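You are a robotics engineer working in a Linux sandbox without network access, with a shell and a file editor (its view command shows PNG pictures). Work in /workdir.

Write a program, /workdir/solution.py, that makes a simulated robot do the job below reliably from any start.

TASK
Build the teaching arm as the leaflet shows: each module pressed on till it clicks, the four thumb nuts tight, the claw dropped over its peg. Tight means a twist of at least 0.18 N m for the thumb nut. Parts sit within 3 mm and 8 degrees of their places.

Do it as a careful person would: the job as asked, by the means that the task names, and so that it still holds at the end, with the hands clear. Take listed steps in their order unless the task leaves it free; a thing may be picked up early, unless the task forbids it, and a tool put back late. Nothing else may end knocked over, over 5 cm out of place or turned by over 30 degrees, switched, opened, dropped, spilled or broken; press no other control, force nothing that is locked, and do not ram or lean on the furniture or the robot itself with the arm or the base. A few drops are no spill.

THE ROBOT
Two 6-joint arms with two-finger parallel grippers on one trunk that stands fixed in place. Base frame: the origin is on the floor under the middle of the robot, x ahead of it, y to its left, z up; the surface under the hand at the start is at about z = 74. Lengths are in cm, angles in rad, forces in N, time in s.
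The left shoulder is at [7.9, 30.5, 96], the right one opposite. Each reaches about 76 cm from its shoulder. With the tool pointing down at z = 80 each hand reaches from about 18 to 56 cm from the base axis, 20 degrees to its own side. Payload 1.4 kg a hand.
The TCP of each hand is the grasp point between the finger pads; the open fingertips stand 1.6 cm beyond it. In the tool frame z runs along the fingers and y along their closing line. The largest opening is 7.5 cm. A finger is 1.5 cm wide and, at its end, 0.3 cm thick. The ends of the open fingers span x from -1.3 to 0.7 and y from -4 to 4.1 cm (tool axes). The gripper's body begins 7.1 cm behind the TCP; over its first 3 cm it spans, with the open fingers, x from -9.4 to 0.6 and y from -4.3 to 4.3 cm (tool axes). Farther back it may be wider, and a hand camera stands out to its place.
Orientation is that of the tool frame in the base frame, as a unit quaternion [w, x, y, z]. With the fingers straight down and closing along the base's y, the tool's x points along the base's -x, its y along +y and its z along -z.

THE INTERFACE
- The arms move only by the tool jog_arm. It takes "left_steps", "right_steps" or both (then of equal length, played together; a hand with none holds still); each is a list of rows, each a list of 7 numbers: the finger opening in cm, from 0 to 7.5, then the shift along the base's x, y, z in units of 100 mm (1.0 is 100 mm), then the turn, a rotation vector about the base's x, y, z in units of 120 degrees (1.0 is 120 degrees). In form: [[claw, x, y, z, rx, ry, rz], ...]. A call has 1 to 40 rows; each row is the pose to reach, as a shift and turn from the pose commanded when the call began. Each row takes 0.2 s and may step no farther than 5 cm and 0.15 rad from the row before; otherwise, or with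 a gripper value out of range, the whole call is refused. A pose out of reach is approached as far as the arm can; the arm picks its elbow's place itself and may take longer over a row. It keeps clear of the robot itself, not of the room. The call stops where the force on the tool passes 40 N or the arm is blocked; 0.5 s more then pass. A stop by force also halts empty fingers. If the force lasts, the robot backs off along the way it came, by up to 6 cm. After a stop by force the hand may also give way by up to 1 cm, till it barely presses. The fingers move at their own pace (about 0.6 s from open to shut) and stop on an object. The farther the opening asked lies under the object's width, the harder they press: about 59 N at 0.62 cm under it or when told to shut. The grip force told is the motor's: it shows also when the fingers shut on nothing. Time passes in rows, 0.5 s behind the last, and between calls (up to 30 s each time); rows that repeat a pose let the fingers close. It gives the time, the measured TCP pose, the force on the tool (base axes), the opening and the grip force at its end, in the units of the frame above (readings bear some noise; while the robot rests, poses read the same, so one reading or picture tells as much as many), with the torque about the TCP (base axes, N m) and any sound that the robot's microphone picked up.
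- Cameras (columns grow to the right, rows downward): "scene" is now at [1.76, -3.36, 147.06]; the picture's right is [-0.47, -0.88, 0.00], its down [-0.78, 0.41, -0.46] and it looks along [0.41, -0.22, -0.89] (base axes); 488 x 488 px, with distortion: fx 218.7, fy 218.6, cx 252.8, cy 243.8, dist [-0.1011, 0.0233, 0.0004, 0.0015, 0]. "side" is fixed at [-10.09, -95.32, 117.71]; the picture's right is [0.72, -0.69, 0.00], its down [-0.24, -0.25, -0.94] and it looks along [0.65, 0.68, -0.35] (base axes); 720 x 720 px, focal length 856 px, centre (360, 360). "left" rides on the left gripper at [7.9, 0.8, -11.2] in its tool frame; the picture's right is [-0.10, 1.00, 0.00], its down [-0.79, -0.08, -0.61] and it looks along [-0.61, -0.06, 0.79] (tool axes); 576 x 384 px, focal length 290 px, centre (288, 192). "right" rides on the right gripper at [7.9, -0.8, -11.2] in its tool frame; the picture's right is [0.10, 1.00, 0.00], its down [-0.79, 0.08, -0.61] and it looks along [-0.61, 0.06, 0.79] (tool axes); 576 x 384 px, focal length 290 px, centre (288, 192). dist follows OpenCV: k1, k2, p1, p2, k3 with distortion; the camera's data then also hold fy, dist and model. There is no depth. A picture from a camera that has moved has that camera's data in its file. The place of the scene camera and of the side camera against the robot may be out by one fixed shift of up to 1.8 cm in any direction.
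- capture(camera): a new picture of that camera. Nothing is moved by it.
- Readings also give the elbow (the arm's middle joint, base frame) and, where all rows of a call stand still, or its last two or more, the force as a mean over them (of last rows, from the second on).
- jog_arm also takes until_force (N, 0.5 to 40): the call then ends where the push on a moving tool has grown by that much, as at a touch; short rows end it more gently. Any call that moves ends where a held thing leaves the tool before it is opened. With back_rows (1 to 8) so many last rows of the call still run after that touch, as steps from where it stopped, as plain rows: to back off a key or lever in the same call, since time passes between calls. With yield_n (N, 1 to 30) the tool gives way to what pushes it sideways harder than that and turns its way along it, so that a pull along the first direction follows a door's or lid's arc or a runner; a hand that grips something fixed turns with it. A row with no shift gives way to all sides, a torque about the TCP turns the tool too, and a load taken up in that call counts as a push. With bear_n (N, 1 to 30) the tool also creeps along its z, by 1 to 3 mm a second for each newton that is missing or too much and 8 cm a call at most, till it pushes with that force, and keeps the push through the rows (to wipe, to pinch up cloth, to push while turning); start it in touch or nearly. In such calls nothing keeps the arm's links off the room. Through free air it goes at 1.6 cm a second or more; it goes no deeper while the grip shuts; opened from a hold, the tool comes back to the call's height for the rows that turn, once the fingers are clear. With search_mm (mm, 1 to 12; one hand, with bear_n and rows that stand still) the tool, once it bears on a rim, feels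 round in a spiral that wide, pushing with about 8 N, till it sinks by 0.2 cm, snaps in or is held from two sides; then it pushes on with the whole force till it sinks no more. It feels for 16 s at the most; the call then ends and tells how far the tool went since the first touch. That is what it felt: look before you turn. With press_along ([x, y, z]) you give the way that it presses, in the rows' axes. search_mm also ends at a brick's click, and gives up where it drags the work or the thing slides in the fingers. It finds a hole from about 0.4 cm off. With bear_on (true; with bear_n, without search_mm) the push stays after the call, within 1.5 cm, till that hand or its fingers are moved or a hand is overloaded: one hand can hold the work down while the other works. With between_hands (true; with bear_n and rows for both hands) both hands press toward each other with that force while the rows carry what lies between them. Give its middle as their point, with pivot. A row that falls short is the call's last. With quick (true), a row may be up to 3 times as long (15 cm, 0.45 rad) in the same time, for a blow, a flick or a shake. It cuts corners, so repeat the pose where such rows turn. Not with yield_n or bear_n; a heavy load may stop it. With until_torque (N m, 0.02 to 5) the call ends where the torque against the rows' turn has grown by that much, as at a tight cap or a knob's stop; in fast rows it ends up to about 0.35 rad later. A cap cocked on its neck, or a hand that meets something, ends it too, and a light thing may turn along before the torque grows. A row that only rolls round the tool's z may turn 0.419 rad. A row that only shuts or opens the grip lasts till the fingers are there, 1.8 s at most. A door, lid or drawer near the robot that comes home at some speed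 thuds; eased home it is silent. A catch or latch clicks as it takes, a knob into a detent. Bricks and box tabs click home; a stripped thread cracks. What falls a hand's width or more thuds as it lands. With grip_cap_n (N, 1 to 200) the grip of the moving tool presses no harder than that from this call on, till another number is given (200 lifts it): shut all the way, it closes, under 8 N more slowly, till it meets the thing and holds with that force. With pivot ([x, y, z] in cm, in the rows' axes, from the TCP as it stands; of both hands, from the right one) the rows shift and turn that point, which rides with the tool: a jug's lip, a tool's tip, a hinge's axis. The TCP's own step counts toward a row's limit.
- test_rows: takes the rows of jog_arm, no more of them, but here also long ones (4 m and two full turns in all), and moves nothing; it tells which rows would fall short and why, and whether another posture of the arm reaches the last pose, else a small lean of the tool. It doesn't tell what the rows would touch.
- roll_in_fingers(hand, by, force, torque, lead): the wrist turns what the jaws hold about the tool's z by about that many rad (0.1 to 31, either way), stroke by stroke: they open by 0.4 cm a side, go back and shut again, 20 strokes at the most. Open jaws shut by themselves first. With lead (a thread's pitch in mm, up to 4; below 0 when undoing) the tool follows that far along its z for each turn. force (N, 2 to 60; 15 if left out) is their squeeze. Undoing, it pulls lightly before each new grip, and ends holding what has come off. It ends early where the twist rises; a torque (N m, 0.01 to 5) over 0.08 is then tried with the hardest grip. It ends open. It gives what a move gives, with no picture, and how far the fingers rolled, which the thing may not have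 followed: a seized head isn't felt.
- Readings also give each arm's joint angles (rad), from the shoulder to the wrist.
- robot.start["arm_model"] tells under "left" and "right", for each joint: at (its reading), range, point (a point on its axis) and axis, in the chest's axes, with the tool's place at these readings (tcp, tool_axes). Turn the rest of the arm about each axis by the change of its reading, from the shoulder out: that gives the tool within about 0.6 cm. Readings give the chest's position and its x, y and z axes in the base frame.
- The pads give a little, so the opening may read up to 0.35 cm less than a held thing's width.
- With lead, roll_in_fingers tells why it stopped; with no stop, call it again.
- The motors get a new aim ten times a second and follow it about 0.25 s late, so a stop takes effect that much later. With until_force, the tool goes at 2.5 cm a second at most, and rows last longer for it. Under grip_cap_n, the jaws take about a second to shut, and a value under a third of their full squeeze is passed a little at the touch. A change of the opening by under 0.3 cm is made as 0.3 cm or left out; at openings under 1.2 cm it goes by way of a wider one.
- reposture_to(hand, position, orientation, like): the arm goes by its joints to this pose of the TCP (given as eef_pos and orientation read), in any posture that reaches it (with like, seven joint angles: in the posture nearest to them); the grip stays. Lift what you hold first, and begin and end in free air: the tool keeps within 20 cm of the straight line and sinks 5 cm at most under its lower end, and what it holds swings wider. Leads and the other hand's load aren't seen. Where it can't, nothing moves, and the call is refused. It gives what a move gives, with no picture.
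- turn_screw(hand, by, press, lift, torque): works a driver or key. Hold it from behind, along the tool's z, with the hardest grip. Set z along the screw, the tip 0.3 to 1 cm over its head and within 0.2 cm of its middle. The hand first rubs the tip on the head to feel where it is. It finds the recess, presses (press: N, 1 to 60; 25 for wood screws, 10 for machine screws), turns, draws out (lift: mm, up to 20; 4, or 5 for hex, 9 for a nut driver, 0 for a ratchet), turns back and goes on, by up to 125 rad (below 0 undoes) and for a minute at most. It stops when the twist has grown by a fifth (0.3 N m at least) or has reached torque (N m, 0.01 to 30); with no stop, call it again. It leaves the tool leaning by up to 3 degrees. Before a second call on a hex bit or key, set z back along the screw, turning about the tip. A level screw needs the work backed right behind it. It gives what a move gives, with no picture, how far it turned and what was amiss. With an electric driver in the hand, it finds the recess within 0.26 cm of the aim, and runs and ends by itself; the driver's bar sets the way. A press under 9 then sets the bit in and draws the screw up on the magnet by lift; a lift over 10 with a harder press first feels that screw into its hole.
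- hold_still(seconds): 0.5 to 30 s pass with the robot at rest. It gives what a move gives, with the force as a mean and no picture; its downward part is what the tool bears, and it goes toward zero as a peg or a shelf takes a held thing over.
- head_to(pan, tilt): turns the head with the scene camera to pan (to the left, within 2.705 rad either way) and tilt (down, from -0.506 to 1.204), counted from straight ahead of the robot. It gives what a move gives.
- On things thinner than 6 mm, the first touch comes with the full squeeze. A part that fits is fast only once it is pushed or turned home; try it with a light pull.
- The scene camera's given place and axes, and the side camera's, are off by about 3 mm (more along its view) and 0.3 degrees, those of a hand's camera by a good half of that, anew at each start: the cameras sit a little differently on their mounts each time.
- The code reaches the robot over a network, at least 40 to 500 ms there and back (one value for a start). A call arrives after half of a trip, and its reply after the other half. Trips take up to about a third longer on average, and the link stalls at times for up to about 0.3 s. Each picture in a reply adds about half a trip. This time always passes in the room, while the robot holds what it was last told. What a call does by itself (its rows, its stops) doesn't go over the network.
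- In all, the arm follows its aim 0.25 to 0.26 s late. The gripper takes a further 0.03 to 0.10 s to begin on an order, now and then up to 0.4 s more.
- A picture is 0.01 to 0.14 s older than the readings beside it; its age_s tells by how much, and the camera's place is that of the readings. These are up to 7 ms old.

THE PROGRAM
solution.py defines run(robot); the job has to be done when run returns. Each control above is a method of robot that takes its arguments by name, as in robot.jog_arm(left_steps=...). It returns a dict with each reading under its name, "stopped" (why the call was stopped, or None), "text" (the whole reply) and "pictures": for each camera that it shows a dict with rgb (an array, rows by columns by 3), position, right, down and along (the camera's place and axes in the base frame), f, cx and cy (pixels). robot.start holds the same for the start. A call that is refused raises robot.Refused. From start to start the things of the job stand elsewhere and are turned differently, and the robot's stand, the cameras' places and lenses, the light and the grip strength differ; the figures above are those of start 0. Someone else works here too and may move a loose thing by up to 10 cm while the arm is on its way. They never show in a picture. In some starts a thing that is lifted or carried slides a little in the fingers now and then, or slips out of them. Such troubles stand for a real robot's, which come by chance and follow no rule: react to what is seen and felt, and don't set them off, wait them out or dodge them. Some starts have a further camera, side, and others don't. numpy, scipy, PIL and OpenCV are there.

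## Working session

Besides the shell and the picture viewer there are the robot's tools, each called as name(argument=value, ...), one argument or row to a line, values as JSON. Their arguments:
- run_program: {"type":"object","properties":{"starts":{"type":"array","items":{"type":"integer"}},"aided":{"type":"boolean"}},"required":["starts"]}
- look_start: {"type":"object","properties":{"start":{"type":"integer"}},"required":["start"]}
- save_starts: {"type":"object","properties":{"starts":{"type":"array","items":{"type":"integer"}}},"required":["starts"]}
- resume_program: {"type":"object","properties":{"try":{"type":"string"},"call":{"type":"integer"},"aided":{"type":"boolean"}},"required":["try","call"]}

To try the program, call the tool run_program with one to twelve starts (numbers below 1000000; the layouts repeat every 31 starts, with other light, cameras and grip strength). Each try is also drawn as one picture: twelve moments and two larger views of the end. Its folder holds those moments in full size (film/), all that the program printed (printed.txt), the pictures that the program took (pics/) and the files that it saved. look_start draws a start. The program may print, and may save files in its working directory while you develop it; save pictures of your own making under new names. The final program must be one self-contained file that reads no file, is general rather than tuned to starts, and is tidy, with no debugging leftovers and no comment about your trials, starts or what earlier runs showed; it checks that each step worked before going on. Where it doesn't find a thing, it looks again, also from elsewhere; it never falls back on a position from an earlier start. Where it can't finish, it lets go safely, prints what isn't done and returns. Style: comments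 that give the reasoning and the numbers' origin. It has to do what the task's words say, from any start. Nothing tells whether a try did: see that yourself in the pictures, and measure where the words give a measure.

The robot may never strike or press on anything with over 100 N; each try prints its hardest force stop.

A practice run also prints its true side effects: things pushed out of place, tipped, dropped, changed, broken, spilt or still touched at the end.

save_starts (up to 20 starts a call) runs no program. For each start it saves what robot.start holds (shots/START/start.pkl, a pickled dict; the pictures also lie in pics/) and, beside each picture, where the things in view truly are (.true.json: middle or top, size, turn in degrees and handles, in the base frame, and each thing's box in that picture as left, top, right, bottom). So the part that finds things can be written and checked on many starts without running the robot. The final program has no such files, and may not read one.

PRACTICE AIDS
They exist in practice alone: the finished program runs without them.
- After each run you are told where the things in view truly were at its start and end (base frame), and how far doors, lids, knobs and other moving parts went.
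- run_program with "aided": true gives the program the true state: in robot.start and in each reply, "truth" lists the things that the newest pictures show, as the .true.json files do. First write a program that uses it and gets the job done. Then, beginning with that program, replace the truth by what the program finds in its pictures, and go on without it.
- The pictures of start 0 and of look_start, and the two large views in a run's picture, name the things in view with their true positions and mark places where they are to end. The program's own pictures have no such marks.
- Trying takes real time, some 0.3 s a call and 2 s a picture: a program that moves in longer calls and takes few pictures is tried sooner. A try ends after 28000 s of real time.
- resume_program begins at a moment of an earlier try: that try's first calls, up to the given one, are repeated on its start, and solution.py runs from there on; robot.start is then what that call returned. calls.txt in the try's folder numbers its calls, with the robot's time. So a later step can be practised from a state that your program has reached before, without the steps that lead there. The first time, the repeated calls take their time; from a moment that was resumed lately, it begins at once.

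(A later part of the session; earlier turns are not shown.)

```bash
cd /workdir; cat src/g_plan.py
```

```text
# ---------------------------------------------------------------- keeping clear

def finger_points():
    sections = np.array(FINGER_SECTIONS)[::-1]
    points = []
    for z in (1.65, 1.1, .5, -.2, -1, -1.9, -2.9, -4, -5, -6, -7.1):
        x0, x1, thickness = (np.interp(z, sections[:, 0], sections[:, k]) for k in (1, 2, 3))
        count = int(np.ceil((x1 - x0) / (.7 - .12 * z))) + 1
        points += [(x, y, z) for x in np.linspace(x0, x1, count) for y in (0, thickness)]
    return np.array(points)


FINGER_POINTS = finger_points()
# Balls (x, y, z, radius) around the gripper's body, the wrist, the camera and its strut.
HAND_BALLS = np.array([(x, y, -8.8, 1.8) for x in (-7.8, -4.4, -1.) for y in (-2.8, 0, 2.8)]
                      + [(-4.4, 0, z, 3.8) for z in (-11.5, -15, -19)]
                      + [(x, 0, -13., 1.2) for x in (1, 3.5)]
                      + [(x, y, z, 1.75) for x, z in ((6.3, -13.3), (8.2, -12.3)) for y in (-1, 1)])
PLATFORM = Shape([box(ANY, (-12, 15.5), 90., (82, 92))])       # what the arms are bolted to


def clearance(world, arm, qs, opening, ignore=(), floor=TABLE_Z):
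    """The free space around the arm and its load at each set of joint angles, less a margin."""
    qs = np.atleast_2d(qs)
    local = np.vstack([(FINGER_POINTS + [0, opening / 2, 0]) * [1, side, 1] for side in SIDES]
                      + [HAND_BALLS[:, :3]])
    radii = np.r_[np.zeros(2 * len(FINGER_POINTS)), HAND_BALLS[:, 3]]
    radii = radii + .04 * np.linalg.norm(local - [0, 0, 1.], axis=1)
    if arm.held:
        skin = move(arm.held.local, arm.held.shape.skin()[0][::4])
        local, radii = np.vstack([local, skin]), np.r_[radii, np.full(len(skin), .1)]
    points = move_each(arm.true_pose(qs) @ arm.tool.local, local)
    joints = arm.skeleton(arm.bent(qs))[1]
    links = np.array([[1, 0, 0], [.5, .5, 0], [.25, .75, 0], [0, 1, 0], [0, 0, 1]]) @ joints[:, 2:]
    points, radii = np.concatenate([points, links], 1), np.r_[radii, np.full(5, 6.)]
    free = points[..., 2] - floor
    obstacles = [(t.shape, t.pose) for t in world.known(ignore) if t is not arm.held]
    for shape, T in obstacles + [(PLATFORM, np.eye(4))]:
        inside = (points - T[:3, 3]) @ T[:3, :3]
        near = np.maximum(shape.low - inside, inside - shape.high).max(-1) < radii + 4
        if near.any():
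            free[near] = np.minimum(free[near], shape.distance(inside[near]))
    return np.minimum((free - radii).min(1), 4)


def lifted(arm, q, level):
    """Joint angles with the tool raised to this level, drawn in where the reach needs it."""
    T = arm.true_pose(q)
    inward = unit((arm.foot - T[:3, 3]) * [1, 1, 0])
    shifts = np.outer(np.arange(0, 25, 1.5), inward) + UP * max(0, level - T[2, 3])
    options = arm.joints_for(pose(shifts) @ T @ arm.tool.local)
    return options[np.argmax(arm.room(options) > min(.08, arm.room(q) - .01))]


def travel(world, arm, goal, opening=None):
    """Moves to joint angles by the lowest of a few routes that keeps well clear of everything."""
    opening = arm.opening if opening is None else opening
    width = arm.gap if arm.held else max(opening, arm.gap)
    if not np.isfinite(goal).all():
        raise Setback('the arm cannot reach that far')
    heights = arm.true_pose([arm.q, goal])[:, 2, 3]
    routes = [[arm.q, goal]] + [[arm.q, lifted(arm, arm.q, level), lifted(arm, goal, level), goal]
                                for level in heights.min() + np.array([3, 6, 9, 13, 17, 22, 28])]
    best = None
    for route in routes:
        if not (arm.room(np.array(route)) >= min(0, *arm.room(np.array([arm.q, goal])))).all():
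            continue
        path = np.array([route[0]] + [q for a, b in zip(route, route[1:])
                                      for q in arm.between(a, b, 1.2)])
        # Loose parts may have been moved unseen, so the way also stays above the tallest.
        free = clearance(world, arm, path, width, floor=TABLE_Z + 4.5)
        if free.min() < min(0, free[0], free[-1]) - .1:
            continue
        hops = np.linalg.norm(np.diff(arm.true_pose(path)[:, :3, 3], axis=0), axis=1)
        run = np.r_[0, np.cumsum(hops)]
        # The ends may be tight, but the way has to open out from them.
        wanted = np.minimum(2.5, np.minimum(free[0] + .15 * run, free[-1] + .15 * (run[-1] - run)))
        shortfall = (wanted - free).max()
        if best is None or shortfall < best[0] - .1:
            best = shortfall, path, free
        if shortfall < .3:
            break
    if best is None:
        raise Setback('there is no clear way')
    _, path, free = best
    # The arm trails its aim and cuts corners, so it goes slowly where there is little room.
    rows, k = [], 0
    while k < len(path) - 1:
        k = min(k + int(np.clip(free[max(0, k - 3):k + 5].min(), 1, 3.5)), len(path) - 1)
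        rows.append(path[k])
    arm.jog(rows + rows[-1:], opening)
    # At rest in free air the command lies within a few millimetres of the reading.
    reading = arm.forward(arm.q)
    limit = spread6(.4, .4, 1.5, 1.5)
    lag = np.clip(step_between(reading, arm.forward(arm.aim)), -limit, limit)
    arm.aim = arm.inverse(nudged(reading, lag))
    arm.drag = np.clip(4 * (goal - path[max(0, len(path) - 5)]), -arm.STICTION, arm.STICTION)
    arm.offset = arm.aim - arm.q - arm.drag


def vantage(world, arm, spot, height=23., swing=0.):
    """Joint angles that show the hand camera a spot, a little short of where the fingers hide it.

    The tool is that high above the table and heads away from the shoulder, turned by swing.
    """
    way = (spot - arm.foot)[:2]
    for rise, tilt in itertools.product((0, 6), (0, 10, 20, 30, -10, -20, 40)):
        R = tool_axes(np.arctan2(way[1], way[0]) + swing, tilt * DEG)
        eye, sight = R @ arm.camera.local[:3, 3], R @ about(1, -28 * DEG) @ UP
        length = (TABLE_Z + height + rise + eye[2] - spot[2]) / -sight[2]
        q = arm.joints_for(pose(spot - length * sight - eye, R))
        if arm.room(q) > .1 and clearance(world, arm, q, WIDEST)[0] > 2:
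            return q
    return None


# ---------------------------------------------------------------- choosing grips

PAD = np.array([-.4, 0, .9])        # the middle of a fingertip's pad, in the tool frame
FIRST_TURN = -50 * DEG              # what a nut is turned by before it is let go

# The closing direction in degrees (None: any), the place and width between the pads, the least
# height of the fingertips, the best height of the pads and the top of the faces that they press,
# all in the part's frame; last, what speaks against the hold and how much wider the fingers open.
Hold = collections.namedtuple('Hold', 'closing x y width floor best top cost spare',
                              defaults=[0., 2.4])
# Who takes a part how, how it is turned on arrival, and how far the fingers open at each end.
Plan = collections.namedtuple('Plan', 'cost arm grip spin opening release')


class Part:
    """How a part goes on: onto what, where, how deep it slides in, and how it can be held."""

    def __init__(self, name, host, place, depth, clicks, holds):
        self.name, self.host, self.seat, self.depth = name, host, pose(place), depth
        self.kind, self.clicks = name.rstrip(' 1234'), clicks
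        self.holds = [Hold(*hold) for hold in holds]


# In the leaflet's order. A depth is the height of the wall, peg or stud that the part goes over.
PARTS = [
    Part('board', 'base', (6.79, 3.02, 1.4), .5, True,
         [(0, 0, 0, 5.6, .65, 0, 1.35), (90, 0, 0, 4., .65, 0, 1.35, .4)]),
    Part('battery', 'base', (6.79, -3.79, 1.4), .5, False,
         [(0, 0, 0, 5.6, .7, 0, 1.8), (90, 0, 0, 3., .7, 0, 1.8, .4)]),
    Part('servo', 'base', (-4.21, 0, 1.4), .5, True,
         [(0, 0, 0, 4., .9, 2.2, 3.5), (90, 0, 0, 2., .9, 2.2, 3.5, .4)]),
    Part('radio', 'board', (1.39, 0, 1.7), .64, True,
         [(0, 0, 0, 1.4, .3, 0, 1.9), (90, 0, 0, 2.4, .3, 0, 1.9, .4)]),
    *[Part(f'spacer {n + 1}', 'base', (x, y, 1.4), 5., False, [(None, 0, 0, 1.4, 1., 2.6, 3.8)])
      for n, (x, y) in enumerate(STUDS)],
    # On its stand the fingertips can reach below the deck; on the table they have to touch that.
    Part('deck', 'base', (-4.2, 0, 5.2), 1.2, False,
         [hold for floor, cost in ((-.6, 0), (0, .5)) for hold in
          [(90, 0, 0, 5.2, floor, 0, .54, cost)] + [(0, x, y, 2.2, floor, 0, .54, cost + .4)
                                                    for x in (-4.5, 4.5) for y in (-3.8, 3.8)]]),
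    *[Part(f'nut {n + 1}', 'base', (x, y, 5.8), .58, False, [(None, 0, 0, 2.5, .25, 0, 1.2)])
      for n, (x, y) in enumerate(STUDS)],
    Part('disc', 'servo', (0, 0, 4.42), .82, True, [(None, 0, 0, 5.2, .25, 0, 1.3)]),
    Part('shoulder', 'disc', (0, 0, 1.3), .88, True,
         [(0, 0, 0, 4.2, .5, 1.8, 3.35), (90, 0, 0, 2.85, .5, 2.1, 3., .4)]),
    Part('upper', 'shoulder', (0, 0, 3.4), .88, True,
         [(0, 0, 0, 3., .3, 1., 5.75), (90, 0, 0, 3., .5, 2.5, 5.75)]),
    Part('elbow', 'upper', (0, 0, 5.8), .88, True,
         [(0, 0, 0, 3.2, .4, 1.5, 2.65), (90, 0, 0, 2.45, .4, 1.7, 2.3, .4)]),
    # For its peg the fingers open less than the block under it is long, so they can't catch that.
    Part('forearm', 'elbow', (0, 0, 2.7), .88, True,
         [(90, .3, 0, 2.4, .25, 0, 1.75), (0, 0, 0, 1.36, 1.85, 0, 2.6, .4, 1.1)]),
    Part('head', 'forearm', (0, 0, 1.75), .88, True,
         [(90, 0, 0, 2.6, .3, 1.3, 2.35), (0, .24, 0, 2.7, .4, 1.6, 2.2, .4)]),
    Part('claw', 'forearm', (7.5, 0, .45), .88, False,
         [(90, -.2, 0, 3.35, .3, 0, 2.), (0, 0, 0, 3., 1.25, 0, 2., .4)]),
]


class Grip:
    """One way to hold a part: the tool's pose in the part's frame, and the hold that it uses.

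    The pads come to the hold's faces turned by skew, and find the part that much wider. They sit
    high enough for the hand to clear the table in each of the given ways for the part to lie.
    """

    TIPS = np.array([[-.9, 0, 1.65], [.4, 0, 1.65]])

    def __init__(self, shape, hold, heading, tilt, skew=0., rests=(0,)):
        self.shape, self.hold, self.heading, self.tilt, self.skew = shape, hold, heading, tilt, skew
        R = tool_axes(heading + skew, tilt)
        self.centre = np.array([hold.x, hold.y, (hold.floor + hold.top) / 2])
        for rest in rests:
            up = RESTS[rest][2]
            ground, top = shape.extent(up)
            floor, best, top = ((ground + .25, self.centre @ up, top - .1) if rest
                                else (hold.floor, hold.best, hold.top))
            tips = ((self.TIPS - PAD) @ (up @ R)).min()
            # Tilted far, the hand has to take hold higher up to keep its camera off the table.
            camera = ((HAND_BALLS[:, :3] - PAD) @ (up @ R) - HAND_BALLS[:, 3]).min()
            height = max(best, floor - tips, min(ground + .9 - camera, top - .75 - tips))
            self.centre += up * (height - self.centre @ up)
        self.pose, self.width = pose(self.centre - R @ PAD, R), hold.width
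        if skew:
            skin = shape.skin()[0] - self.centre
            near = (skin[:, 2] > tips) & (np.linalg.norm(skin[:, :2], axis=1) < hold.width / 2 + 1)
            self.width = max(hold.width, 2 * abs(skin[near] @ R[:, 1]).max() + .1)
        # The more the tool is tilted, the flatter the camera sees a joint and the more a push slides.
        slants = np.arctan2(*-(RESTS[list(rests), 2] @ R)[:, [0, 2]].T)
        self.cost = 2.5 * ((slants - 10 * DEG) ** 2).max() + hold.cost + 6 * abs(skew)

    @property
    def standoff(self):
        """How far the tool has to draw back for its fingertips to be 2 cm clear of the part."""
        distances = np.arange(4.5, 12, .5)
        tips = move(self.pose, np.outer(1.65 - distances, UP))
        return distances[np.argmax(self.shape.distance(tips) > 2)]


def back(T, distance):
    """A tool's pose drawn back along its fingers."""
    return T @ pose(-UP * distance)


@functools.cache
def grips_of(part, fitting):
    """The grips for fitting a part, or those for merely moving it, which may be rougher."""
    grips = []
    for hold, tilt in itertools.product(part.holds, [*range(-20, 51, 5), 53, 55, 57]):
        round_hold = hold.closing is None
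        rough = tilt > 50 and not (fitting or round_hold or part.kind == 'deck')
        grips += [Grip(SHAPES[part.kind], hold, heading * DEG, tilt * DEG, skew * DEG)
                  for heading in (range(0, 360, 15) if round_hold
                                  else (hold.closing + 90, hold.closing + 270))
                  for skew in (range(-36, 37, 9) if rough else [0])]
    costs = np.array([grip.cost for grip in grips]) * (1 if fitting else .3)
    return grips, np.array([grip.pose for grip in grips]), costs


@functools.cache
def toppled_grips(part, rests):
    """The grips that serve both of two ways to lie: closing level, and tilted 55 degrees at most."""
    ups, grips = RESTS[list(rests), 2], []
    for hold, heading, tilt in itertools.product(part.holds, range(0, 360, 90), range(-180, 180, 5)):
        R = tool_axes(heading * DEG, tilt * DEG)
        if ((hold.closing is None or (heading - hold.closing) % 180)
                and abs(ups @ R[:, 1]).max() < .1 and (ups @ R[:, 2]).max() < -.57):
            grips.append(Grip(SHAPES[part.kind], hold, heading * DEG, tilt * DEG, rests=rests))
    return (grips, np.array([grip.pose for grip in grips]).reshape(-1, 4, 4),
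            .3 * np.array([grip.cost for grip in grips]))


def strain(arm, poses, rise):
    """How awkward it is to go straight up by rise from these tool poses; inf if impossible."""
    qs = np.array([arm.joints_for(raised(poses, height)) for height in (-.5, rise)])
    room = arm.room(qs).min(0)
    cost = (np.maximum(.3 - room, 0) * 6) ** 2 + .3 * np.nan_to_num(qs[0, ..., 4:] ** 2).sum(-1)
    return np.where(room > .05, cost, np.inf)


def hand_room(world, arm, thing, poses, grip, rise, spares):
    """The widest of these extra openings with which the hand has room, and how much it has."""
    poses = [*poses, *(back(poses[-1], d) for d in (1.5, 3, 5)),
             *(raised(poses[0], h) for h in (rise / 2, rise))]
    qs = arm.joints_for(np.array(poses))
    if not np.isfinite(qs).all():
        return None, -1
    for spare in spares:
        opening = min(grip.width + min(spare, grip.hold.spare), WIDEST)
        free = clearance(world, arm, qs, opening, ignore=[thing],
                         floor=TABLE_Z - .3 * (grip.hold.floor == 0)).min()
        if free > .05:
            break
    return opening, free


def plan_move(world, part, source, target, fitting, whim):
    """The easiest arm and grip for taking a part from one pose to another: a Plan, or None.

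    whim(n) gives random costs, so that a fresh attempt does not repeat a grip that failed.
    """
    thing, rests = world[part.name], (rest_of(source), rest_of(target))
    grips, poses, costs = toppled_grips(part, rests) if any(rests) else grips_of(part, fitting)
    rise = part.depth + 2 if fitting else 2.5
    ends = pose(yaw=np.array([0, FIRST_TURN] if fitting and part.kind == 'nut' else [0.]))
    # A part that is round all over may arrive turned any way.
    any_way = part.kind in ('nut', 'spacer') and not rests[1]
    spins = pose(yaw=np.arange(0, 360, 15 if any_way else 360) * DEG)
    options = []
    for arm in world.arms:
        cost = strain(arm, source @ poses, 3.5) + costs + whim(len(grips))
        able = np.flatnonzero(np.isfinite(cost))
        for spin in spins if len(able) else []:
            there = strain(arm, (target @ spin @ ends)[:, None] @ poses[able], rise).mean(0)
            options += [(c, arm, grips[k], spin) for c, k in zip(cost[able] + there, able)
                        if np.isfinite(c)]
    best, checked = None, {}
    for cost, arm, grip, spin in sorted(options, key=lambda option: option[0])[:400]:
        if best and cost > best.cost:
            break
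        if (arm, grip) not in checked:
            checked[arm, grip] = hand_room(world, arm, thing, [source @ grip.pose], grip, 3.5,
                                           (2.4, 1.6, 1.1))
        opening, free = checked[arm, grip]
        if free < 0:
            continue
        release, free_there = hand_room(world, arm, thing, target @ spin @ ends @ grip.pose, grip,
                                        rise, (1.4, .9))
        cost += .6 * (grip.width + grip.hold.spare - opening)
        cost += 3 * max(0, .2 - min(free, free_there))
        if free_there > 0 and (not best or cost < best.cost):
            best = Plan(cost, arm, grip, spin, opening, release)
    return best


def free_spots(world, thing, rest=0):
    """Poses of a thing that lies in this way on bare table, before and beside the base."""
    shape, y = thing.shape, world['base'].pose[1, 3]
    places = np.array([(x, y + dy, TABLE_Z) for x in range(33, 58, 4) for dy in range(-32, 33, 4)])
    free = np.min([t.shape.distance(move(inv(t.pose), places + UP))
                   for t in world.known(but=[thing])], 0)
    places = places[free > shape.radius + 2] + UP * np.ptp(shape.extent(RESTS[rest][2])) / 2
    turns = about(2, np.arange(0, 360, 30) * DEG) @ RESTS[rest]
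    return pose(places[:, None], turns).reshape(-1, 4, 4) @ pose(-shape.middle)


def rough_costs(world, grips, spots, end=None, rise=3.5):
    """For each spot the least cost of having a part there, and at the pose end in the same grip."""
    (_, poses, costs), least = grips, np.full(len(spots), np.inf)
    for arm in world.arms:
        cost = costs if end is None else costs + strain(arm, end @ poses, rise)
        best = [k for k in np.argsort(cost)[:14] if np.isfinite(cost[k])]
        if best and len(spots):
            through = strain(arm, spots[:, None] @ poses[best], 3.5) + cost[best]
            least = np.minimum(least, through.min(1))
    return least


def plan_stopover(world, part, source, target, whim):
    """A spot on the table by way of which a part reaches its seat with ease.

    The hand takes a new grip there, or the other hand takes over. Returns the cost of the second
    move, the spot and the plan of the first move, or None.
    """
    spots = free_spots(world, world[part.name])
    total = (.5 * rough_costs(world, grips_of(part, False), spots, source) + whim(len(spots))
             + rough_costs(world, grips_of(part, True), spots, target, part.depth + 2))
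    found = []
    for k in np.argsort(total)[:60:3]:
        first = np.isfinite(total[k]) and plan_move(world, part, source, spots[k], False, whim)
        second = first and plan_move(world, part, spots[k], target, True, whim)
        if second:
            found.append((second.cost + .2 * first.cost, spots[k], first))
        if len(found) == 3:
            break
    return min(found, key=lambda option: option[0], default=None)


def plan_righting(world, part, source, whim):
    """The spot and plan for tipping a toppled part a quarter turn nearer to upright.

    The hand comes tilted one way and leaves tilted the other. Where the part points the wrong way
    for that, the plan only lays it down turned round.
    """
    rest = rest_of(source)
    for new in [*(range(1, 5) if rest == 5 else [0]), rest]:
        spots = free_spots(world, world[part.name], new)
        total = rough_costs(world, toppled_grips(part, (rest, new)), spots, source)
        if 0 < new < 5:
            total += rough_costs(world, toppled_grips(part, (new, 0)), spots)
        for k in np.argsort(total + whim(len(spots)))[:45:3]:
            plan = np.isfinite(total[k]) and plan_move(world, part, source, spots[k], False, whim)
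            if plan:
                return spots[k], plan
    raise Setback('no hand can stand it up')


class Swing:
    """How a hand swings about a nut's axis: clockwise from the first heading to the last.

    Upright, the hand reaches only the near studs; the farther it is tilted, the wider the circle
    that the wrist has to go round.
    """

    HOLD = Hold(None, 0, 0, 2.5, .35, 0, 0)         # with the fingertips well above the deck

    def __init__(self, arm, tilt):
        self.arm, self.grip = arm, Grip(SHAPES['nut'], self.HOLD, 0, tilt)
        # The lagging joints cut that circle by about 2 mm at this many radians a row.
        self.stride = 18.5 * DEG * min(1, np.sqrt(.25 / np.sin(tilt)))
        self.first = self.last = 0.

    def at(self, place, heading):
        return pose(place, yaw=heading) @ self.grip.pose

    def lay_out(self, world, nut, place, opening, crook):
        """Finds the widest range with room for the hand and the elbow crooked at least so far."""
        way = place - self.arm.foot
        headings = np.arctan2(way[1], way[0]) + np.arange(100, -101, -5) * DEG
        qs = self.arm.joints_for(self.at(place, headings))
        able = (self.arm.room(qs) > .08) & (self.arm.crook(qs) > crook)
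        if able.sum() > 6:
            able[able] = clearance(world, self.arm, qs[able], opening, ignore=[nut]) > 0
        runs = [list(run) for ok, run in itertools.groupby(range(len(able)), able.item) if ok]
        self.first, self.last = headings[max(runs, key=len, default=[0])][[0, -1]]
        return self.first - self.last > 29 * DEG

    def seconds(self):
        """The time for seven turns; each stroke takes 3.5 s more for the fingers and a picture."""
        sweep = self.first - self.last
        return 14 * np.pi / sweep * (.4 * sweep / self.stride + 3.5)


def plan_swing(world, nut, place, opening, last_arm):
    """The swing that runs a nut down soonest, with a bent elbow and little tilt if it can."""
    for crook in (Arm.STRETCHED + .05, .35, 0):
        swings = [Swing(arm, tilt * DEG) for arm in world.arms for tilt in range(5, 56, 5)]
        swings = [swing for swing in swings if swing.lay_out(world, nut, place, opening, crook)]
        if swings:
            return min(swings, key=lambda swing: swing.seconds() + 150 * swing.grip.tilt ** 2
                       + 12 * (swing.arm is not last_arm))
    raise Setback('no hand has room to turn it')
```

```bash
cd /workdir; cat src/c_vision.py src/d_belief.py
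```

```text
# ---------------------------------------------------------------- pictures

def colour_features(rgb):
    """Log red/green, log blue/green and log brightness: light and colour cast only shift them."""
    log = np.log(np.asarray(rgb, 'f4') + 10)
    return np.stack([log[..., 0] - log[..., 1], log[..., 2] - log[..., 1], log.mean(-1)], -1)


# Each colour's features less the table's, as they spread in hand pictures of the kit:
# three means, three standard deviations and the correlations 0-1, 0-2 and 1-2.
COLOURS = np.array([
    (0, 0, 0, .5, .5, .8, 0, 0, 0),                                 # anything
    (-.003, .003, -.061, .026, .025, .182, -.05, .09, -.11),        # table
    (.121, -.064, -1.161, .054, .055, .268, -.62, .40, -.44),       # black
    (.153, -.089, -.493, .026, .027, .167, -.08, -.03, .01),        # slate
    (.141, -.080, -.562, .033, .034, .281, -.36, .24, -.33),        # grey
    (.186, -.175, .240, .028, .026, .197, -.12, -.09, -.06),        # white
    (.755, -.656, -.277, .141, .160, .288, -.53, -.32, .17),        # orange
    (.350, -.898, -.329, .087, .120, .289, -.12, -.12, .15),        # gold
    (-.357, -.561, -.570, .283, .104, .253, -.23, .43, -.16),       # green
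    (1.174, -.023, -.882, .137, .089, .277, -.01, -.09, -.04),      # red
    (-.249, .392, -.504, .139, .110, .345, -.51, .41, -.35),        # blue
    (.167, -.139, .048, .036, .041, .195, -.59, .14, -.21),         # aluminium
    (.065, -.021, -.505, .067, .054, .232, -.80, -.24, .21),        # steel
    (.110, -.080, -.250, .060, .060, .330, -.80, .20, -.20),        # what mirrors its surroundings
    (.164, -.119, -.783, .031, .033, .215, -.30, .24, -.26),        # finger
])
TINT = COLOURS[:, :3].astype('f4')
WHITEN = np.array([np.linalg.cholesky(np.linalg.inv(
    np.outer(row[:3], row[:3]) * [[1, row[3], row[4]], [row[3], 1, row[5]], [row[4], row[5], 1]]))
    for row in COLOURS[:, 3:]], 'f4')


def misfit(features, colour):
    z = np.einsum('...i,...ij->...j', features - TINT[colour], WHITEN[colour])
    return (z * z).sum(-1)


def likeness(features, colour):
    """Log likelihood of a colour: zero at four standard deviations, long-tailed for shadows."""
    z = (features - TINT[colour]) @ WHITEN[colour]
    return (6 - 5 * np.log1p((z * z).sum(-1) / 7)).astype('f4')


class View:
    """One hand-camera picture, its colours taken relative to the blue of the table."""

    def __init__(self, picture, table_tint):
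        self.rgb = picture['rgb'].astype('f4')
        self.size = np.array(self.rgb.shape[1::-1])
        self.focal = picture['f']
        self.centre = np.array([picture['cx'], picture['cy']]) - .5
        axes = np.array([picture['right'], picture['down'], picture['along']]).T
        self.reported = pose(picture['position'], nearest_rotation(axes))
        self.features = colour_features(cv2.GaussianBlur(self.rgb, (0, 0), .6)) - table_tint

    def project(self, points):
        return points[..., :2] / np.maximum(points[..., 2:], .5) * self.focal + self.centre

    def rays(self, pixels):
        flat = (pixels.reshape(-1, 2) - self.centre) / self.focal
        return np.c_[flat, np.ones(len(flat))]

    def inside(self, pixels, margin=0):
        return ((pixels >= margin) & (pixels < self.size - 1 - margin)).all(-1)


def sample(image, pixels):
    return cv2.remap(image, pixels.astype('f4'), None, cv2.INTER_LINEAR,
                     borderMode=cv2.BORDER_REPLICATE)


class Edges:
    """The visible edge points of one shape, each with up to three steps in the picture near it."""

    def __init__(self, view, items, k, table, reach):
        self.view, self.count = view, 0
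        shape, T = items[k]
        eye = -T[:3, 3] @ T[:3, :3]
        spacing = 4 * max(np.linalg.norm(eye - shape.middle), 8) / view.focal
        points, directions = shape.outline(eye, spacing)
        seen = move(T, points)
        pixels = view.project(seen)
        tangent = view.project(move(T, points + .02 * directions)) - pixels
        keep = (seen[:, 2] > 3) & view.inside(pixels, 4)
        keep &= np.linalg.norm(tangent, axis=1) * seen[:, 2] > .005 * view.focal
        if keep.sum() < 6:
            return
        points, z, pixels, tangent = points[keep], seen[keep, 2:], pixels[keep], unit(tangent[keep])
        normal = tangent[:, ::-1] * [1, -1]

        # Rays to both sides of each point tell whether it shows, and between which colours.
        beside = pixels[:, None] + np.array([[-2.2], [-.4], [.4], [2.2]]) * normal[:, None]
        depth, colour, facing, item = (a.reshape(len(z), 4, *a.shape[1:])
                                       for a in cast(items, view.rays(beside), table))
        left, right = colour[:, 1], colour[:, 2]
        keep = (depth[:, 1:3] > z - .25).all(1)
        keep &= ((item[:, 1:3] == k) & (depth[:, 1:3] < z + .35)).any(1)
        keep &= ~((item != k) & (depth < z - .3)).any(1)
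        keep &= (left != right) | ((facing[:, 1] * facing[:, 2]).sum(1) < .8)
        if keep.sum() < 6:
            return
        self.points, self.pixels, self.normal = points[keep], pixels[keep], normal[keep]
        self.count = len(self.points)
        left, right, colour = left[keep], right[keep], colour[keep]
        vague = np.isin([left, right], (ANY, STEEL, MIRROR)).any(0)
        narrow = (colour[:, 0] != left) | (colour[:, 3] != right)
        self.trust = (np.where(left == right, .25, 1) * np.where(narrow, .4, 1)
                      * np.where(vague, .5, 1))
        self._match(tangent[keep], left, right, vague, reach)

    def _match(self, tangent, left, right, vague, reach):
        """Scores every step along each normal by its strength and the colours to its sides."""
        offsets = np.arange(-reach - 2, reach + 2.1, .5)
        line = self.pixels[:, None] + offsets[:, None] * self.normal[:, None]
        profile = sum(sample(self.view.rgb, line + s * tangent[:, None]) for s in (-1.2, 0, 1.2))
        rise = (profile[:, 5:-3] - profile[:, 3:-5]) / 3
        strength = np.sqrt(rise.mean(-1) ** 2 + .5 * rise.var(-1))
        features = sample(self.view.features, line)
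        fit = 1 / (1 + (misfit(features[:, :-8], left[:, None]) / 45) ** 2)
        fit /= 1 + (misfit(features[:, 8:], right[:, None]) / 45) ** 2
        weight = np.array([2, 2, 1.])
        wanted = (TINT[right] - TINT[left]) * weight
        got = (features[:, 7:-1] - features[:, 1:-7]) * weight
        agreement = np.clip(.2 + 1.3 * (unit(got) * unit(wanted)[:, None]).sum(-1), 0, 1)
        distinct = ~vague & (np.linalg.norm(wanted, axis=1) > .3)
        score = fit * np.where(distinct[:, None], agreement, .6) / (1 + (8 / (strength + .1)) ** 2)
        before, at, after = strength[:, :-2], strength[:, 1:-1], strength[:, 2:]
        score = score[:, 1:-1] * ((at >= before) & (at > after))
        vertex = np.clip(.5 * (before - after) / np.minimum(before - 2 * at + after, -1e-6), -1, 1)
        best = np.argsort(-score, 1)[:, :3]
        self.weights = np.take_along_axis(score, best, 1)
        self.offsets = np.take_along_axis(offsets[5:-5] + .5 * vertex, best, 1)

    def system(self, T, blur):
        """Residuals, weights and slopes for a step of the shape, given as T in camera axes."""
        seen = move(T, self.points)
        shift = ((self.view.project(seen) - self.pixels) * self.normal).sum(1)
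        residuals = self.offsets - shift[:, None]
        weights = self.weights * np.exp(-.5 * (residuals / blur) ** 2)
        total = weights.sum(1)
        self.hit = total / (total + .15)
        lateral = self.normal * self.view.focal / seen[:, 2:]
        slope = np.c_[lateral, -(lateral * seen[:, :2]).sum(1) / seen[:, 2]]
        return ((weights * residuals).sum(1) / (total + 1e-12), self.hit * self.trust,
                np.c_[slope, np.cross(seen - T[:3, 3], slope)])

    def support(self):
        """The share of the expected edges that the picture bears out."""
        return self.hit @ self.trust / self.trust.sum()


class Evidence:
    """How much better each colour explains each pixel than what is known to be there."""

    CELL = 2

    def __init__(self, view, camera, items):
        self.view, self.camera, self.to_camera = view, camera, inv(camera)
        width, height = view.size
        self.pixels = np.stack(np.meshgrid(np.arange(0, width, self.CELL),
                                           np.arange(0, height, self.CELL)), -1)
        features = view.features[::self.CELL, ::self.CELL]
        self.like = np.stack([likeness(features, c) for c in range(len(TINT))])
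        self.like[ANY] = 0
        # Beyond the table's rim anything may show, so nothing counts there.
        blue = cv2.morphologyEx((self.like[TABLE] > 2).astype('u1'), cv2.MORPH_OPEN,
                                np.ones((5, 5)))
        self.on_table = np.zeros_like(blue)
        if blue.any():
            cv2.fillConvexPoly(self.on_table, cv2.convexHull(cv2.findNonZero(blue)), 1)
        self.back = np.maximum(self.like[TABLE], 0)
        self.depth = np.full(self.back.shape, np.inf)
        self.explain(items)

    def explain(self, items):
        """Takes known things (shape, pose in the base frame) out of the running."""
        depth, colour, _, item = (a.reshape(self.back.shape + a.shape[1:]) for a in cast(
            [(s, self.to_camera @ T) for s, T in items], self.view.rays(self.pixels),
            self.to_camera @ pose(UP * TABLE_Z)))
        for c in np.unique(colour[item >= 0]):
            covered = (colour == c) & (item >= 0)
            grown = cv2.dilate(covered.astype('u1'), np.ones((3, 3))) > 0
            self.back[grown] = np.maximum(self.back, self.like[WHITE if c == ANY else c])[grown]
        self.depth = np.minimum(self.depth, np.where(item >= 0, depth, np.inf))

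    def score(self, shape, poses, thinning=1):
        """Per pose: the gain summed over the surface (cm2), the area that shows, that in all."""
        places, normals, colours, areas = (a[::thinning] for a in shape.skin())
        seen = (self.to_camera @ poses).astype('f4')
        eyes = -(seen[:, None, :3, 3] @ seen[:, :3, :3])[:, 0]
        facing = thinning * areas * np.maximum(unit(eyes - shape.middle) @ normals.T, 0)
        x, y, z = np.moveaxis(seen[:, :3, :3] @ places.T.astype('f4') + seen[:, :3, 3:], 1, 0)
        scale = self.view.focal / self.CELL / np.maximum(z, 1)
        u = (x * scale + (self.view.centre[0] / self.CELL + .5)).astype(int)
        v = (y * scale + (self.view.centre[1] / self.CELL + .5)).astype(int)
        rows, columns = self.back.shape
        inside = (u > 0) & (u < columns) & (v > 0) & (v < rows) & (z > 3)
        cell = (v * columns + u) * inside
        weight = facing * (inside & (self.depth.take(cell) > z - .5) & (colours != ANY))
        gain = self.like.take(cell + colours * self.back.size) - self.back.take(cell)
        return (np.clip(gain, -3, 3) * weight).sum(1), weight.sum(1), facing.sum(1)

    def spots(self, shape, height):
        """Places at this height where some colour of the shape lies unexplained."""
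        _, _, colours, areas = shape.skin()
        main = [c for c in set(colours) - {ANY} if areas[colours == c].sum() > .12 * areas.sum()]
        free = (self.like[main].max(0) - self.back > 1.5) & (self.on_table > 0)
        free = cv2.morphologyEx(free.astype('u1'), cv2.MORPH_OPEN, np.ones((2, 2))) > 0
        rays = self.view.rays(self.pixels[free]) @ self.camera[:3, :3].T
        rays = rays[rays[:, 2] < -.2]
        return self.camera[:3, 3] + rays * (height - self.camera[2, 3]) / rays[:, 2:]


# ---------------------------------------------------------------- what is where

class Filter:
    """One Kalman filter over both arms' reading errors and the poses of all things."""

    def __init__(self):
        self.cov = np.zeros((0, 0))
        self.members = []

    def enrol(self, member, spread):
        old = len(self.cov)
        self.cov = np.pad(self.cov, (0, len(spread)))
        member.index = np.arange(old, len(self.cov))
        self.members.append(member)
        self.loosen(member, spread)

    def loosen(self, member, spread, axes=None):
        """Adds uncertainty, along the member's own axes if these are given."""
        noise = np.diag(np.square(spread))
        if axes is not None:
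            both = np.kron(np.eye(2), axes)
            noise = both @ noise @ both.T
        self.cov[np.ix_(member.index, member.index)] += noise

    def fade(self, member, keep, spread):
        """Keeps this share of what was known about the member; the rest becomes fresh doubt."""
        self.cov[member.index] *= keep
        self.cov[:, member.index] *= keep
        self.loosen(member, np.sqrt(1 - keep ** 2) * np.asarray(spread))

    def shift(self, step):
        for member in self.members:
            member.shift(step[member.index])

    def observe(self, slopes, residual, spread):
        innovation = slopes @ self.cov @ slopes.T + np.diag(np.square(spread))
        gain = np.linalg.solve(innovation, slopes @ self.cov).T
        self.shift(gain @ residual)
        self.settle(gain @ slopes @ self.cov)

    def settle(self, drop):
        self.cov -= drop
        self.cov = (self.cov + self.cov.T) / 2

    def spread(self, slopes):                                                     #DEV
        return np.sqrt(np.maximum(((slopes @ self.cov) * slopes).sum(1), 0))      #DEV
                                                                                  #DEV
    def save(self):
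        return self.cov.copy(), [dict(vars(member)) for member in self.members]

    def restore(self, saved):
        """Takes back a guess that the picture did not bear out."""
        self.cov = saved[0].copy()
        for member, state in zip(self.members, saved[1]):
            vars(member).update(state)


class Frame:
    """An uncertain pose within a parent frame (None: the robot's base frame)."""

    def __init__(self, kalman, parent, local, spread):
        self.kalman, self.parent, self.local = kalman, parent, local
        kalman.enrol(self, spread)

    def shift(self, step):
        self.local = nudged(self.local, step)

    @property
    def pose(self):
        return self.parent.pose @ self.local if self.parent else self.local

    def locate(self):
        """The pose in the base frame and its slopes with respect to the filter's state."""
        T, slopes = (self.parent.locate() if self.parent
                     else (np.eye(4), np.zeros((6, len(self.kalman.cov)))))
        R = T[:3, :3]
        slopes[:3] -= cross_matrix(R @ self.local[:3, 3]) @ slopes[3:]
        slopes[:3, self.index[:3]] += R
        slopes[3:, self.index[3:]] += R
        return T @ self.local, slopes

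    def within(self, other):
        """As locate, but in the axes of another frame."""
        return relative(other.locate(), self.locate()) if other else self.locate()

    def attach(self, parent):
        """Rides with a new parent from now on, without moving."""
        self.local, slopes = self.within(parent)
        self.parent = parent
        cov = self.kalman.cov
        cov[self.index] = slopes @ cov
        cov[:, self.index] = cov @ slopes.T

    def insist(self, other, wanted, spread):
        """Feeds in that the pose within the other frame is the wanted one."""
        T, slopes = self.within(other)
        self.kalman.observe(slopes, step_between(T, wanted), spread)


def relative(outer, inner):
    (A, slopes_a), (B, slopes_b) = outer, inner
    slopes = slopes_b - slopes_a
    slopes[:3] += cross_matrix(B[:3, 3] - A[:3, 3]) @ slopes_a[3:]
    R = A[:3, :3].T
    return inv(A) @ B, np.vstack([R @ slopes[:3], R @ slopes[3:]])


def spread6(across, up, lean, yaw):
    return np.array([across, across, up, lean * DEG, lean * DEG, yaw * DEG])


class Thing(Frame):
    def __init__(self, kalman, name):
        super().__init__(kalman, None, np.eye(4), np.zeros(6))
        self.name, self.kind = name, name.rstrip(' 1234')
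        self.shape = SHAPES[self.kind]
        self.found = False
        self.support = 0.

    def chain(self):
        """This thing, the one that it stands on, and so on down."""
        return [self] + (self.parent.chain() if isinstance(self.parent, Thing) else [])

    @property
    def known(self):
        return all(thing.found for thing in self.chain())

    def rest_on(self, parent, local, spread):
        self.parent, self.local, self.found = parent, local, True
        self.kalman.fade(self, 0, spread)


def fit_edges(kalman, view, camera, things, others, ceiling=14.):
    """Pulls the filter's state until the edges of the things lie on those in the picture.

    Returns the step made, the fall in covariance that goes with it, and each thing's edges.
    others() gives what else may hide them, as (shape, pose in the base frame).
    """
    total, drop = np.zeros(len(kalman.cov)), np.zeros_like(kalman.cov)
    edges = {}
    while True:
        eye = camera.locate()
        to_camera = inv(eye[0])
        placed = [relative(eye, thing.locate()) for thing in things]
        items = [(thing.shape, T) for thing, (T, _) in zip(things, placed)]
        items += [(shape, to_camera @ T) for shape, T in others()]
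        table = to_camera @ pose(UP * TABLE_Z)
        edges, slopes, reaches = {}, [], []
        for k, (thing, (T, slope)) in enumerate(zip(things, placed)):
            doubt = np.sqrt(np.maximum(((slope @ (kalman.cov - drop)) * slope).sum(1), 0))
            play = doubt[:3].max() + .5 * thing.shape.radius * doubt[3:].max()
            distance = max(np.linalg.norm(move(T, thing.shape.middle)), 8)
            reach = np.ceil(np.clip(2.5 + 2.5 * play * view.focal / distance, 3, ceiling))
            found = Edges(view, items, k, table, reach)
            if found.count:
                edges[thing] = found
                slopes.append(slope)
                reaches.append(reach)
        if not edges:
            return total, drop, edges
        slopes = np.vstack(slopes)
        spread = kalman.cov @ slopes.T
        prior = slopes @ spread
        for share in np.geomspace(.6, .25, 5):
            to_camera = inv(camera.pose)
            info, pull = np.zeros_like(prior), np.zeros(len(prior))
            for k, ((thing, found), reach) in enumerate(zip(edges.items(), reaches)):
                T = to_camera @ thing.pose
                blur = share * reach
                residual, weight, slope = found.system(T, blur)
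                weighted = slope.T * weight / (1.3 * blur) ** 2
                # Blur and bevels bias all edges of a thing alike, which caps what they can tell.
                distance = np.linalg.norm(T[:3, 3])
                ray = T[:3, 3] / distance
                floor = np.diag([(.25 * distance / view.focal) ** 2] * 3
                                + [(distance / view.focal * .3 / thing.shape.radius) ** 2] * 3)
                floor[:3, :3] += np.outer(ray, ray) * (
                    .2 * distance ** 2 / view.focal / thing.shape.radius) ** 2
                damping = np.linalg.inv(np.eye(6) + weighted @ slope @ floor)
                rows = slice(6 * k, 6 * k + 6)
                info[rows, rows] = damping @ weighted @ slope
                pull[rows] = damping @ weighted @ residual
            gain = spread @ np.linalg.inv(np.eye(len(prior)) + info @ prior)
            step = gain @ (pull + info @ (slopes @ total))
            kalman.shift(step - total)
            total = step
        drop = gain @ info @ spread.T
        if max(reaches) <= 4:
            break
        ceiling = max(4., np.ceil(max(reaches) / 2))
    to_camera = inv(camera.pose)
    for thing, found in edges.items():
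        found.system(to_camera @ thing.pose, 1.)
    return total, drop, edges
```

```bash
cd /workdir; cat dev/lg.sh; cat dev/rec.py; cat dev/tools.py; cat dev/m_mix.py; cat dev/m_res.py; cat dev/res.py; ls runs | tail -30
```

```text
#!/bin/bash
# lg.sh run from to [width]: log lines between calls, the looks cut to the held thing
awk -v a=$2 -v b=$3 '{n=substr($1,2)+0} n>=a && n<=b' /workdir/runs/$1/log.txt | grep -v '] look' | sed -e 's/  */ /g' -e 's/ ray .*//' -e 's/\[ /[/g' -e 's/ \]/]/g' | cut -c1-${4:-150}
import pickle, time, sys, traceback, io, os
class Recorder:
    """logs every call and reply (pictures by number)"""
    def __init__(s,robot,n=0):
        s.r=robot; s.start=robot.start; s.Refused=robot.Refused; s.n=n; s.f=open('calls.pkl','wb'); s.clock=robot.start.get('clock',0)
        pickle.dump(dict(robot.start),s.f); s.truth=robot.start.get('truth')
    def __getattr__(s,name):
        if name.startswith('__'): raise AttributeError(name)
        fn=getattr(s.r,name)
        def call(**kw):
            t=time.time(); r=fn(**kw); s.n+=1; s.clock=r.get('clock',s.clock); s.truth=r.get('truth',s.truth)
            d=dict(r)
            if 'pictures' in d: d['pictures']={k:{a:(b if a!='rgb' else cv2.imencode('.png',b,[cv2.IMWRITE_PNG_COMPRESSION,1])[1]) for a,b in v.items()} for k,v in d['pictures'].items()}
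            pickle.dump((s.n,name,kw,d,time.time()-t),s.f); s.f.flush(); return r
        return call
class _P(pickle.Pickler):
    def persistent_id(s,o):
        if isinstance(o,type) and globals().get(o.__name__) is o: return ('cls',o.__name__)
        if type(o).__name__ in('Recorder','Replay'): return ('robot',)
        if isinstance(o,Shape):
            for k,v in SHAPES.items():
                if v is o: return ('shape',k)
        if isinstance(o,Part): return ('part',o.name)
        if isinstance(o,(Edges,View,Evidence)): return ('none',)
def dump(o,path):
    with open(path,'wb') as f: _P(f).dump(o)
def undump(path,robot=None):
    class U(pickle.Unpickler):
        def persistent_load(s,p): return {'cls':lambda:globals()[p[1]],'robot':lambda:robot,'shape':lambda:SHAPES[p[1]],'part':lambda:[x for x in PARTS if x.name==p[1]][0],'none':lambda:None}[p[0]]()
    return U(open(path,'rb')).load()
ROBOT=None; _LOG=None
np.set_printoptions(precision=2,suppress=True,linewidth=220)
def log(*a):
    if a==("",): return
    global _LOG
    if ROBOT is None: return
    if _LOG is None: _LOG=open('log.txt','w')
    print(f'[{ROBOT.n} {ROBOT.clock:.0f}s]',*a,file=_LOG,flush=True)
def fmt(step): return '(%.2f %.2f %.2f|%.1f %.1f %.1f)'%(*step[:3],*(np.asarray(step[3:])/DEG))
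def snap(world,arm,view,supports):
    if ROBOT is None: return
    log('look',' '.join(f'{t.name}:{x:.2f}' for t,x in supports.items()))
    """overlay picture for debugging"""
    os.makedirs('ov',exist_ok=True); k=2
    im=cv2.resize(view.rgb.astype('u1'),None,fx=k,fy=k,interpolation=cv2.INTER_CUBIC); Ci=inv(arm.camera.pose)
    for t,e in world.edges.items():
        for p,h in zip((view.project(move(Ci@t.pose,e.points))+.5)*k-.5,e.hit):
            if abs(p).max()<5000: cv2.circle(im,tuple(np.round(p*8).astype(int)),7,(0,255,0) if h>.5 else (255,0,0),-1,cv2.LINE_AA,3)
    cv2.imwrite(f'ov/{getattr(view,"n",ROBOT.n)}.jpg',im[::-1,::-1,::-1],[cv2.IMWRITE_JPEG_QUALITY,85])
def guarded(fn):
    def run(robot):
        global ROBOT; ROBOT=Recorder(robot); t=time.time()
        try: fn(ROBOT)
        except BaseException as e:
            log(traceback.format_exc()); print('EXC',repr(e)[:100])
        log('real',round(time.time()-t),'cpu',round(time.process_time()))
    return run
import sys,pickle,json,time,glob,os; sys.path.insert(0,'/workdir/dev')
os.environ.setdefault('OPENBLAS_NUM_THREADS','1')
from lib import *
from vw import sheet,up
np.set_printoptions(precision=2,suppress=True,linewidth=200)
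NAMES={'arm base':'base','battery pack':'battery','spacer':'spacer','deck plate':'deck','claw':'claw','control board':'board','radio module':'radio','base servo':'servo','thumb nut':'nut','turret disc':'disc','large joint servo':'shoulder'}
def calls(run):
    f=open(f'/workdir/runs/{run}/calls.pkl','rb'); st=pickle.load(f); L=[]
    while True:
        try: L.append(pickle.load(f))
        except (EOFError,pickle.UnpicklingError): return st,L
def pic(c):
    (k,p),=c[3]['pictures'].items(); p=dict(p); p['rgb']=cv2.imdecode(p['rgb'],1); return k,p
def truth(start):
    o=[]
    for t in json.load(open(f'/workdir/shots/{start%31}/pics/000_left.true.json'))['things']:
        n=NAMES[t['name']]; T=pose((*t['centre'][:2],t['foot_top_z'][0]),yaw=np.radians(t['yaw'])); T=T@pose(-SHAPES[n].middle*[1,1,0]) if n=='claw' else T
        o.append((n,T))
    return o
def draw(view,cam,edges,k=2,box=None,extra=(),flip=False):
    im=cv2.resize(view.rgb.astype('u1'),None,fx=k,fy=k,interpolation=cv2.INTER_CUBIC); Ci=inv(cam)
    def dots(uv,cols):
        for p,c in zip((uv+.5)*k-.5,cols):
            if abs(p).max()<5000: cv2.circle(im,tuple(np.round(p*8).astype(int)),8,c,-1,cv2.LINE_AA,3)
    for t,e in edges.items(): dots(view.project(move(Ci@t.pose,e.points)),[(0,255,0) if h>.5 else (255,0,0) for h in e.hit])
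    for sh,T in extra:
        T=Ci@T; P=move(T,sh.outline(-T[:3,3]@T[:3,:3],.25)[0]); P=P[P[:,2]>2]; dots(view.project(P),[(255,255,0)]*len(P))
    if box: im=im[box[1]*k:box[3]*k,box[0]*k:box[2]*k]
    return im[::-1,::-1].copy() if flip else im
def drop_test(job,names,seed):
    job.survey(); world=job.world; rng=np.random.default_rng(seed)
    for name in names:
        part=[p for p in PARTS if p.name==name][0]; thing=world[name]; job.failures=0
        try:
            while not thing.known: job.seek(thing)
            plan=None
            for _ in range(60):
                spots=free_spots(world,thing,0); spots=spots[(abs(spots[:,0,3]-41)<6)]
                room=np.min([t.shape.distance(move(inv(t.pose),spots[:,:3,3]+UP)) for t in world.known(but=[thing])],0)
                spots=spots[room>np.percentile(room,60)]; spot=spots[rng.integers(len(spots))]
                plan=plan_move(world,part,thing.pose,spot,False,job.whim)
                if plan: break
            if not plan: continue
            job.pick(part,plan); arm=plan.arm; job.lift(arm,3.5)
            for _ in range(50):
                T=raised(spot,rng.uniform(5,12))@plan.spin@inv(thing.local); T=nudged(T,np.r_[0,0,0,rng.normal(size=2)*.35,0]); q=arm.joints_for(T)
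                if arm.room(q)>.15 and clearance(world,arm,q,arm.gap)[0]>2: break
            job.bring(arm,q); was=thing.pose
            log('##### drop',name,was[:3,3],'lean',round(lean_of(was)/DEG))
            arm.jog([arm.aim]*4,min(7.5,arm.gap+3)); arm.gap=0
            thing.rest_on(None, thing.shape.on_table(thing.pose), spread6(1, .05, .5, 6)); arm.held,thing.found=None,False; arm.gap=arm.opening
            dump(job,f'j{ROBOT.n}_drop{name[:3]+name[-1]}.pkl')
            job.seek(thing); log('##### found',name,rest_of(thing.pose),thing.pose[:3,3])
            for _ in range(4):
                if rest_of(thing.pose):
                    spot,plan=plan_righting(world,part,thing.pose,job.whim); log('===== righting',name,rest_of(thing.pose),rest_of(spot),round(plan.grip.tilt/DEG))
                    job.relay(part,spot,plan)
            log('##### done',name,rest_of(thing.pose))
        except Setback as e:
            log('##### SETBACK',name,e,'|',' '.join(f'{f.name}:{f.lineno}' for f in traceback.extract_tb(e.__traceback__)))
            try: job.free_hands()
            except Setback as e: log('##### SETBACK2',e)
    job.done=PARTS; job.finish()
@guarded
def run(robot):
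    n=int(os.getcwd().split('_start')[-1]); job=Job(robot)
    if n<1000:
        del PARTS[11:]; job.run()
    else: drop_test(job,[['head','servo','spacer 1','radio','nut 1','claw'],['upper','elbow','nut 3','shoulder','disc','head'],['spacer 2','battery','board','forearm','elbow','radio']][n%3],n)
@guarded
def run(robot):
    import json
    d=json.load(open('/workdir/dev/resume.json')); here=os.getcwd().split('_start')[-1]
    path=min((p for p in d if f'_start{here}/' in p),key=lambda p:abs(d[p][0]-robot.start['clock']))
    log('resume',path,d[path][0],robot.start['clock'])
    job=undump(path,robot); n=json.load(open('/workdir/dev/howmany.json'))
    for part in PARTS[len(job.done):][:n]:
        dump(job, f'j{ROBOT.n}_{part.name[:3] + part.name[-1]}.pkl')
        if not job.fit(part): break
        job.done.append(part)
    dump(job, f'j{ROBOT.n}_end.pkl')
    if len(job.done)==len(PARTS): job.finish()
# res.py run snapshot-name : registers a snapshot for m_res.py and prints the resume arguments
import sys,json,os,glob,re
from tools import *
R='/workdir/dev/resume.json'; d=json.load(open(R)) if os.path.exists(R) else {}
for a in sys.argv[1:]:
    run,nm=a.split(':'); st,L=calls(run)
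    path=sorted(glob.glob(f'/workdir/runs/{run}/j*{nm}.pkl'),key=lambda p:int(re.findall(r'/j(\d+)_',p)[0]))[0]; n=int(re.findall(r'/j(\d+)_',path)[0])
    total=sum(1 for l in open(f'/workdir/runs/{run}/calls.txt') if re.match(r'\s*\d+',l))
    r=([st]+[c[3] for c in L[:n] if 'clock' in c[3]])[-1]
    d[path]=[r['clock']]
    print(run,'call',n+total-len(L),os.path.basename(path),d[path])
json.dump(d,open(R,'w'))
021_start47
022_start47
023_start47
024_start47
025_start47
026_start1023
026_start1033
026_start1049
026_start62
026_start63
026_start65
026_start69
026_start71
026_start72
026_start78
026_start79
026_start85
027_start1002
027_start1003
027_start1010
027_start1011
027_start1016
027_start1021
027_start1026
027_start103
027_start1036
027_start1052
027_start93
027_start96
tmp
```

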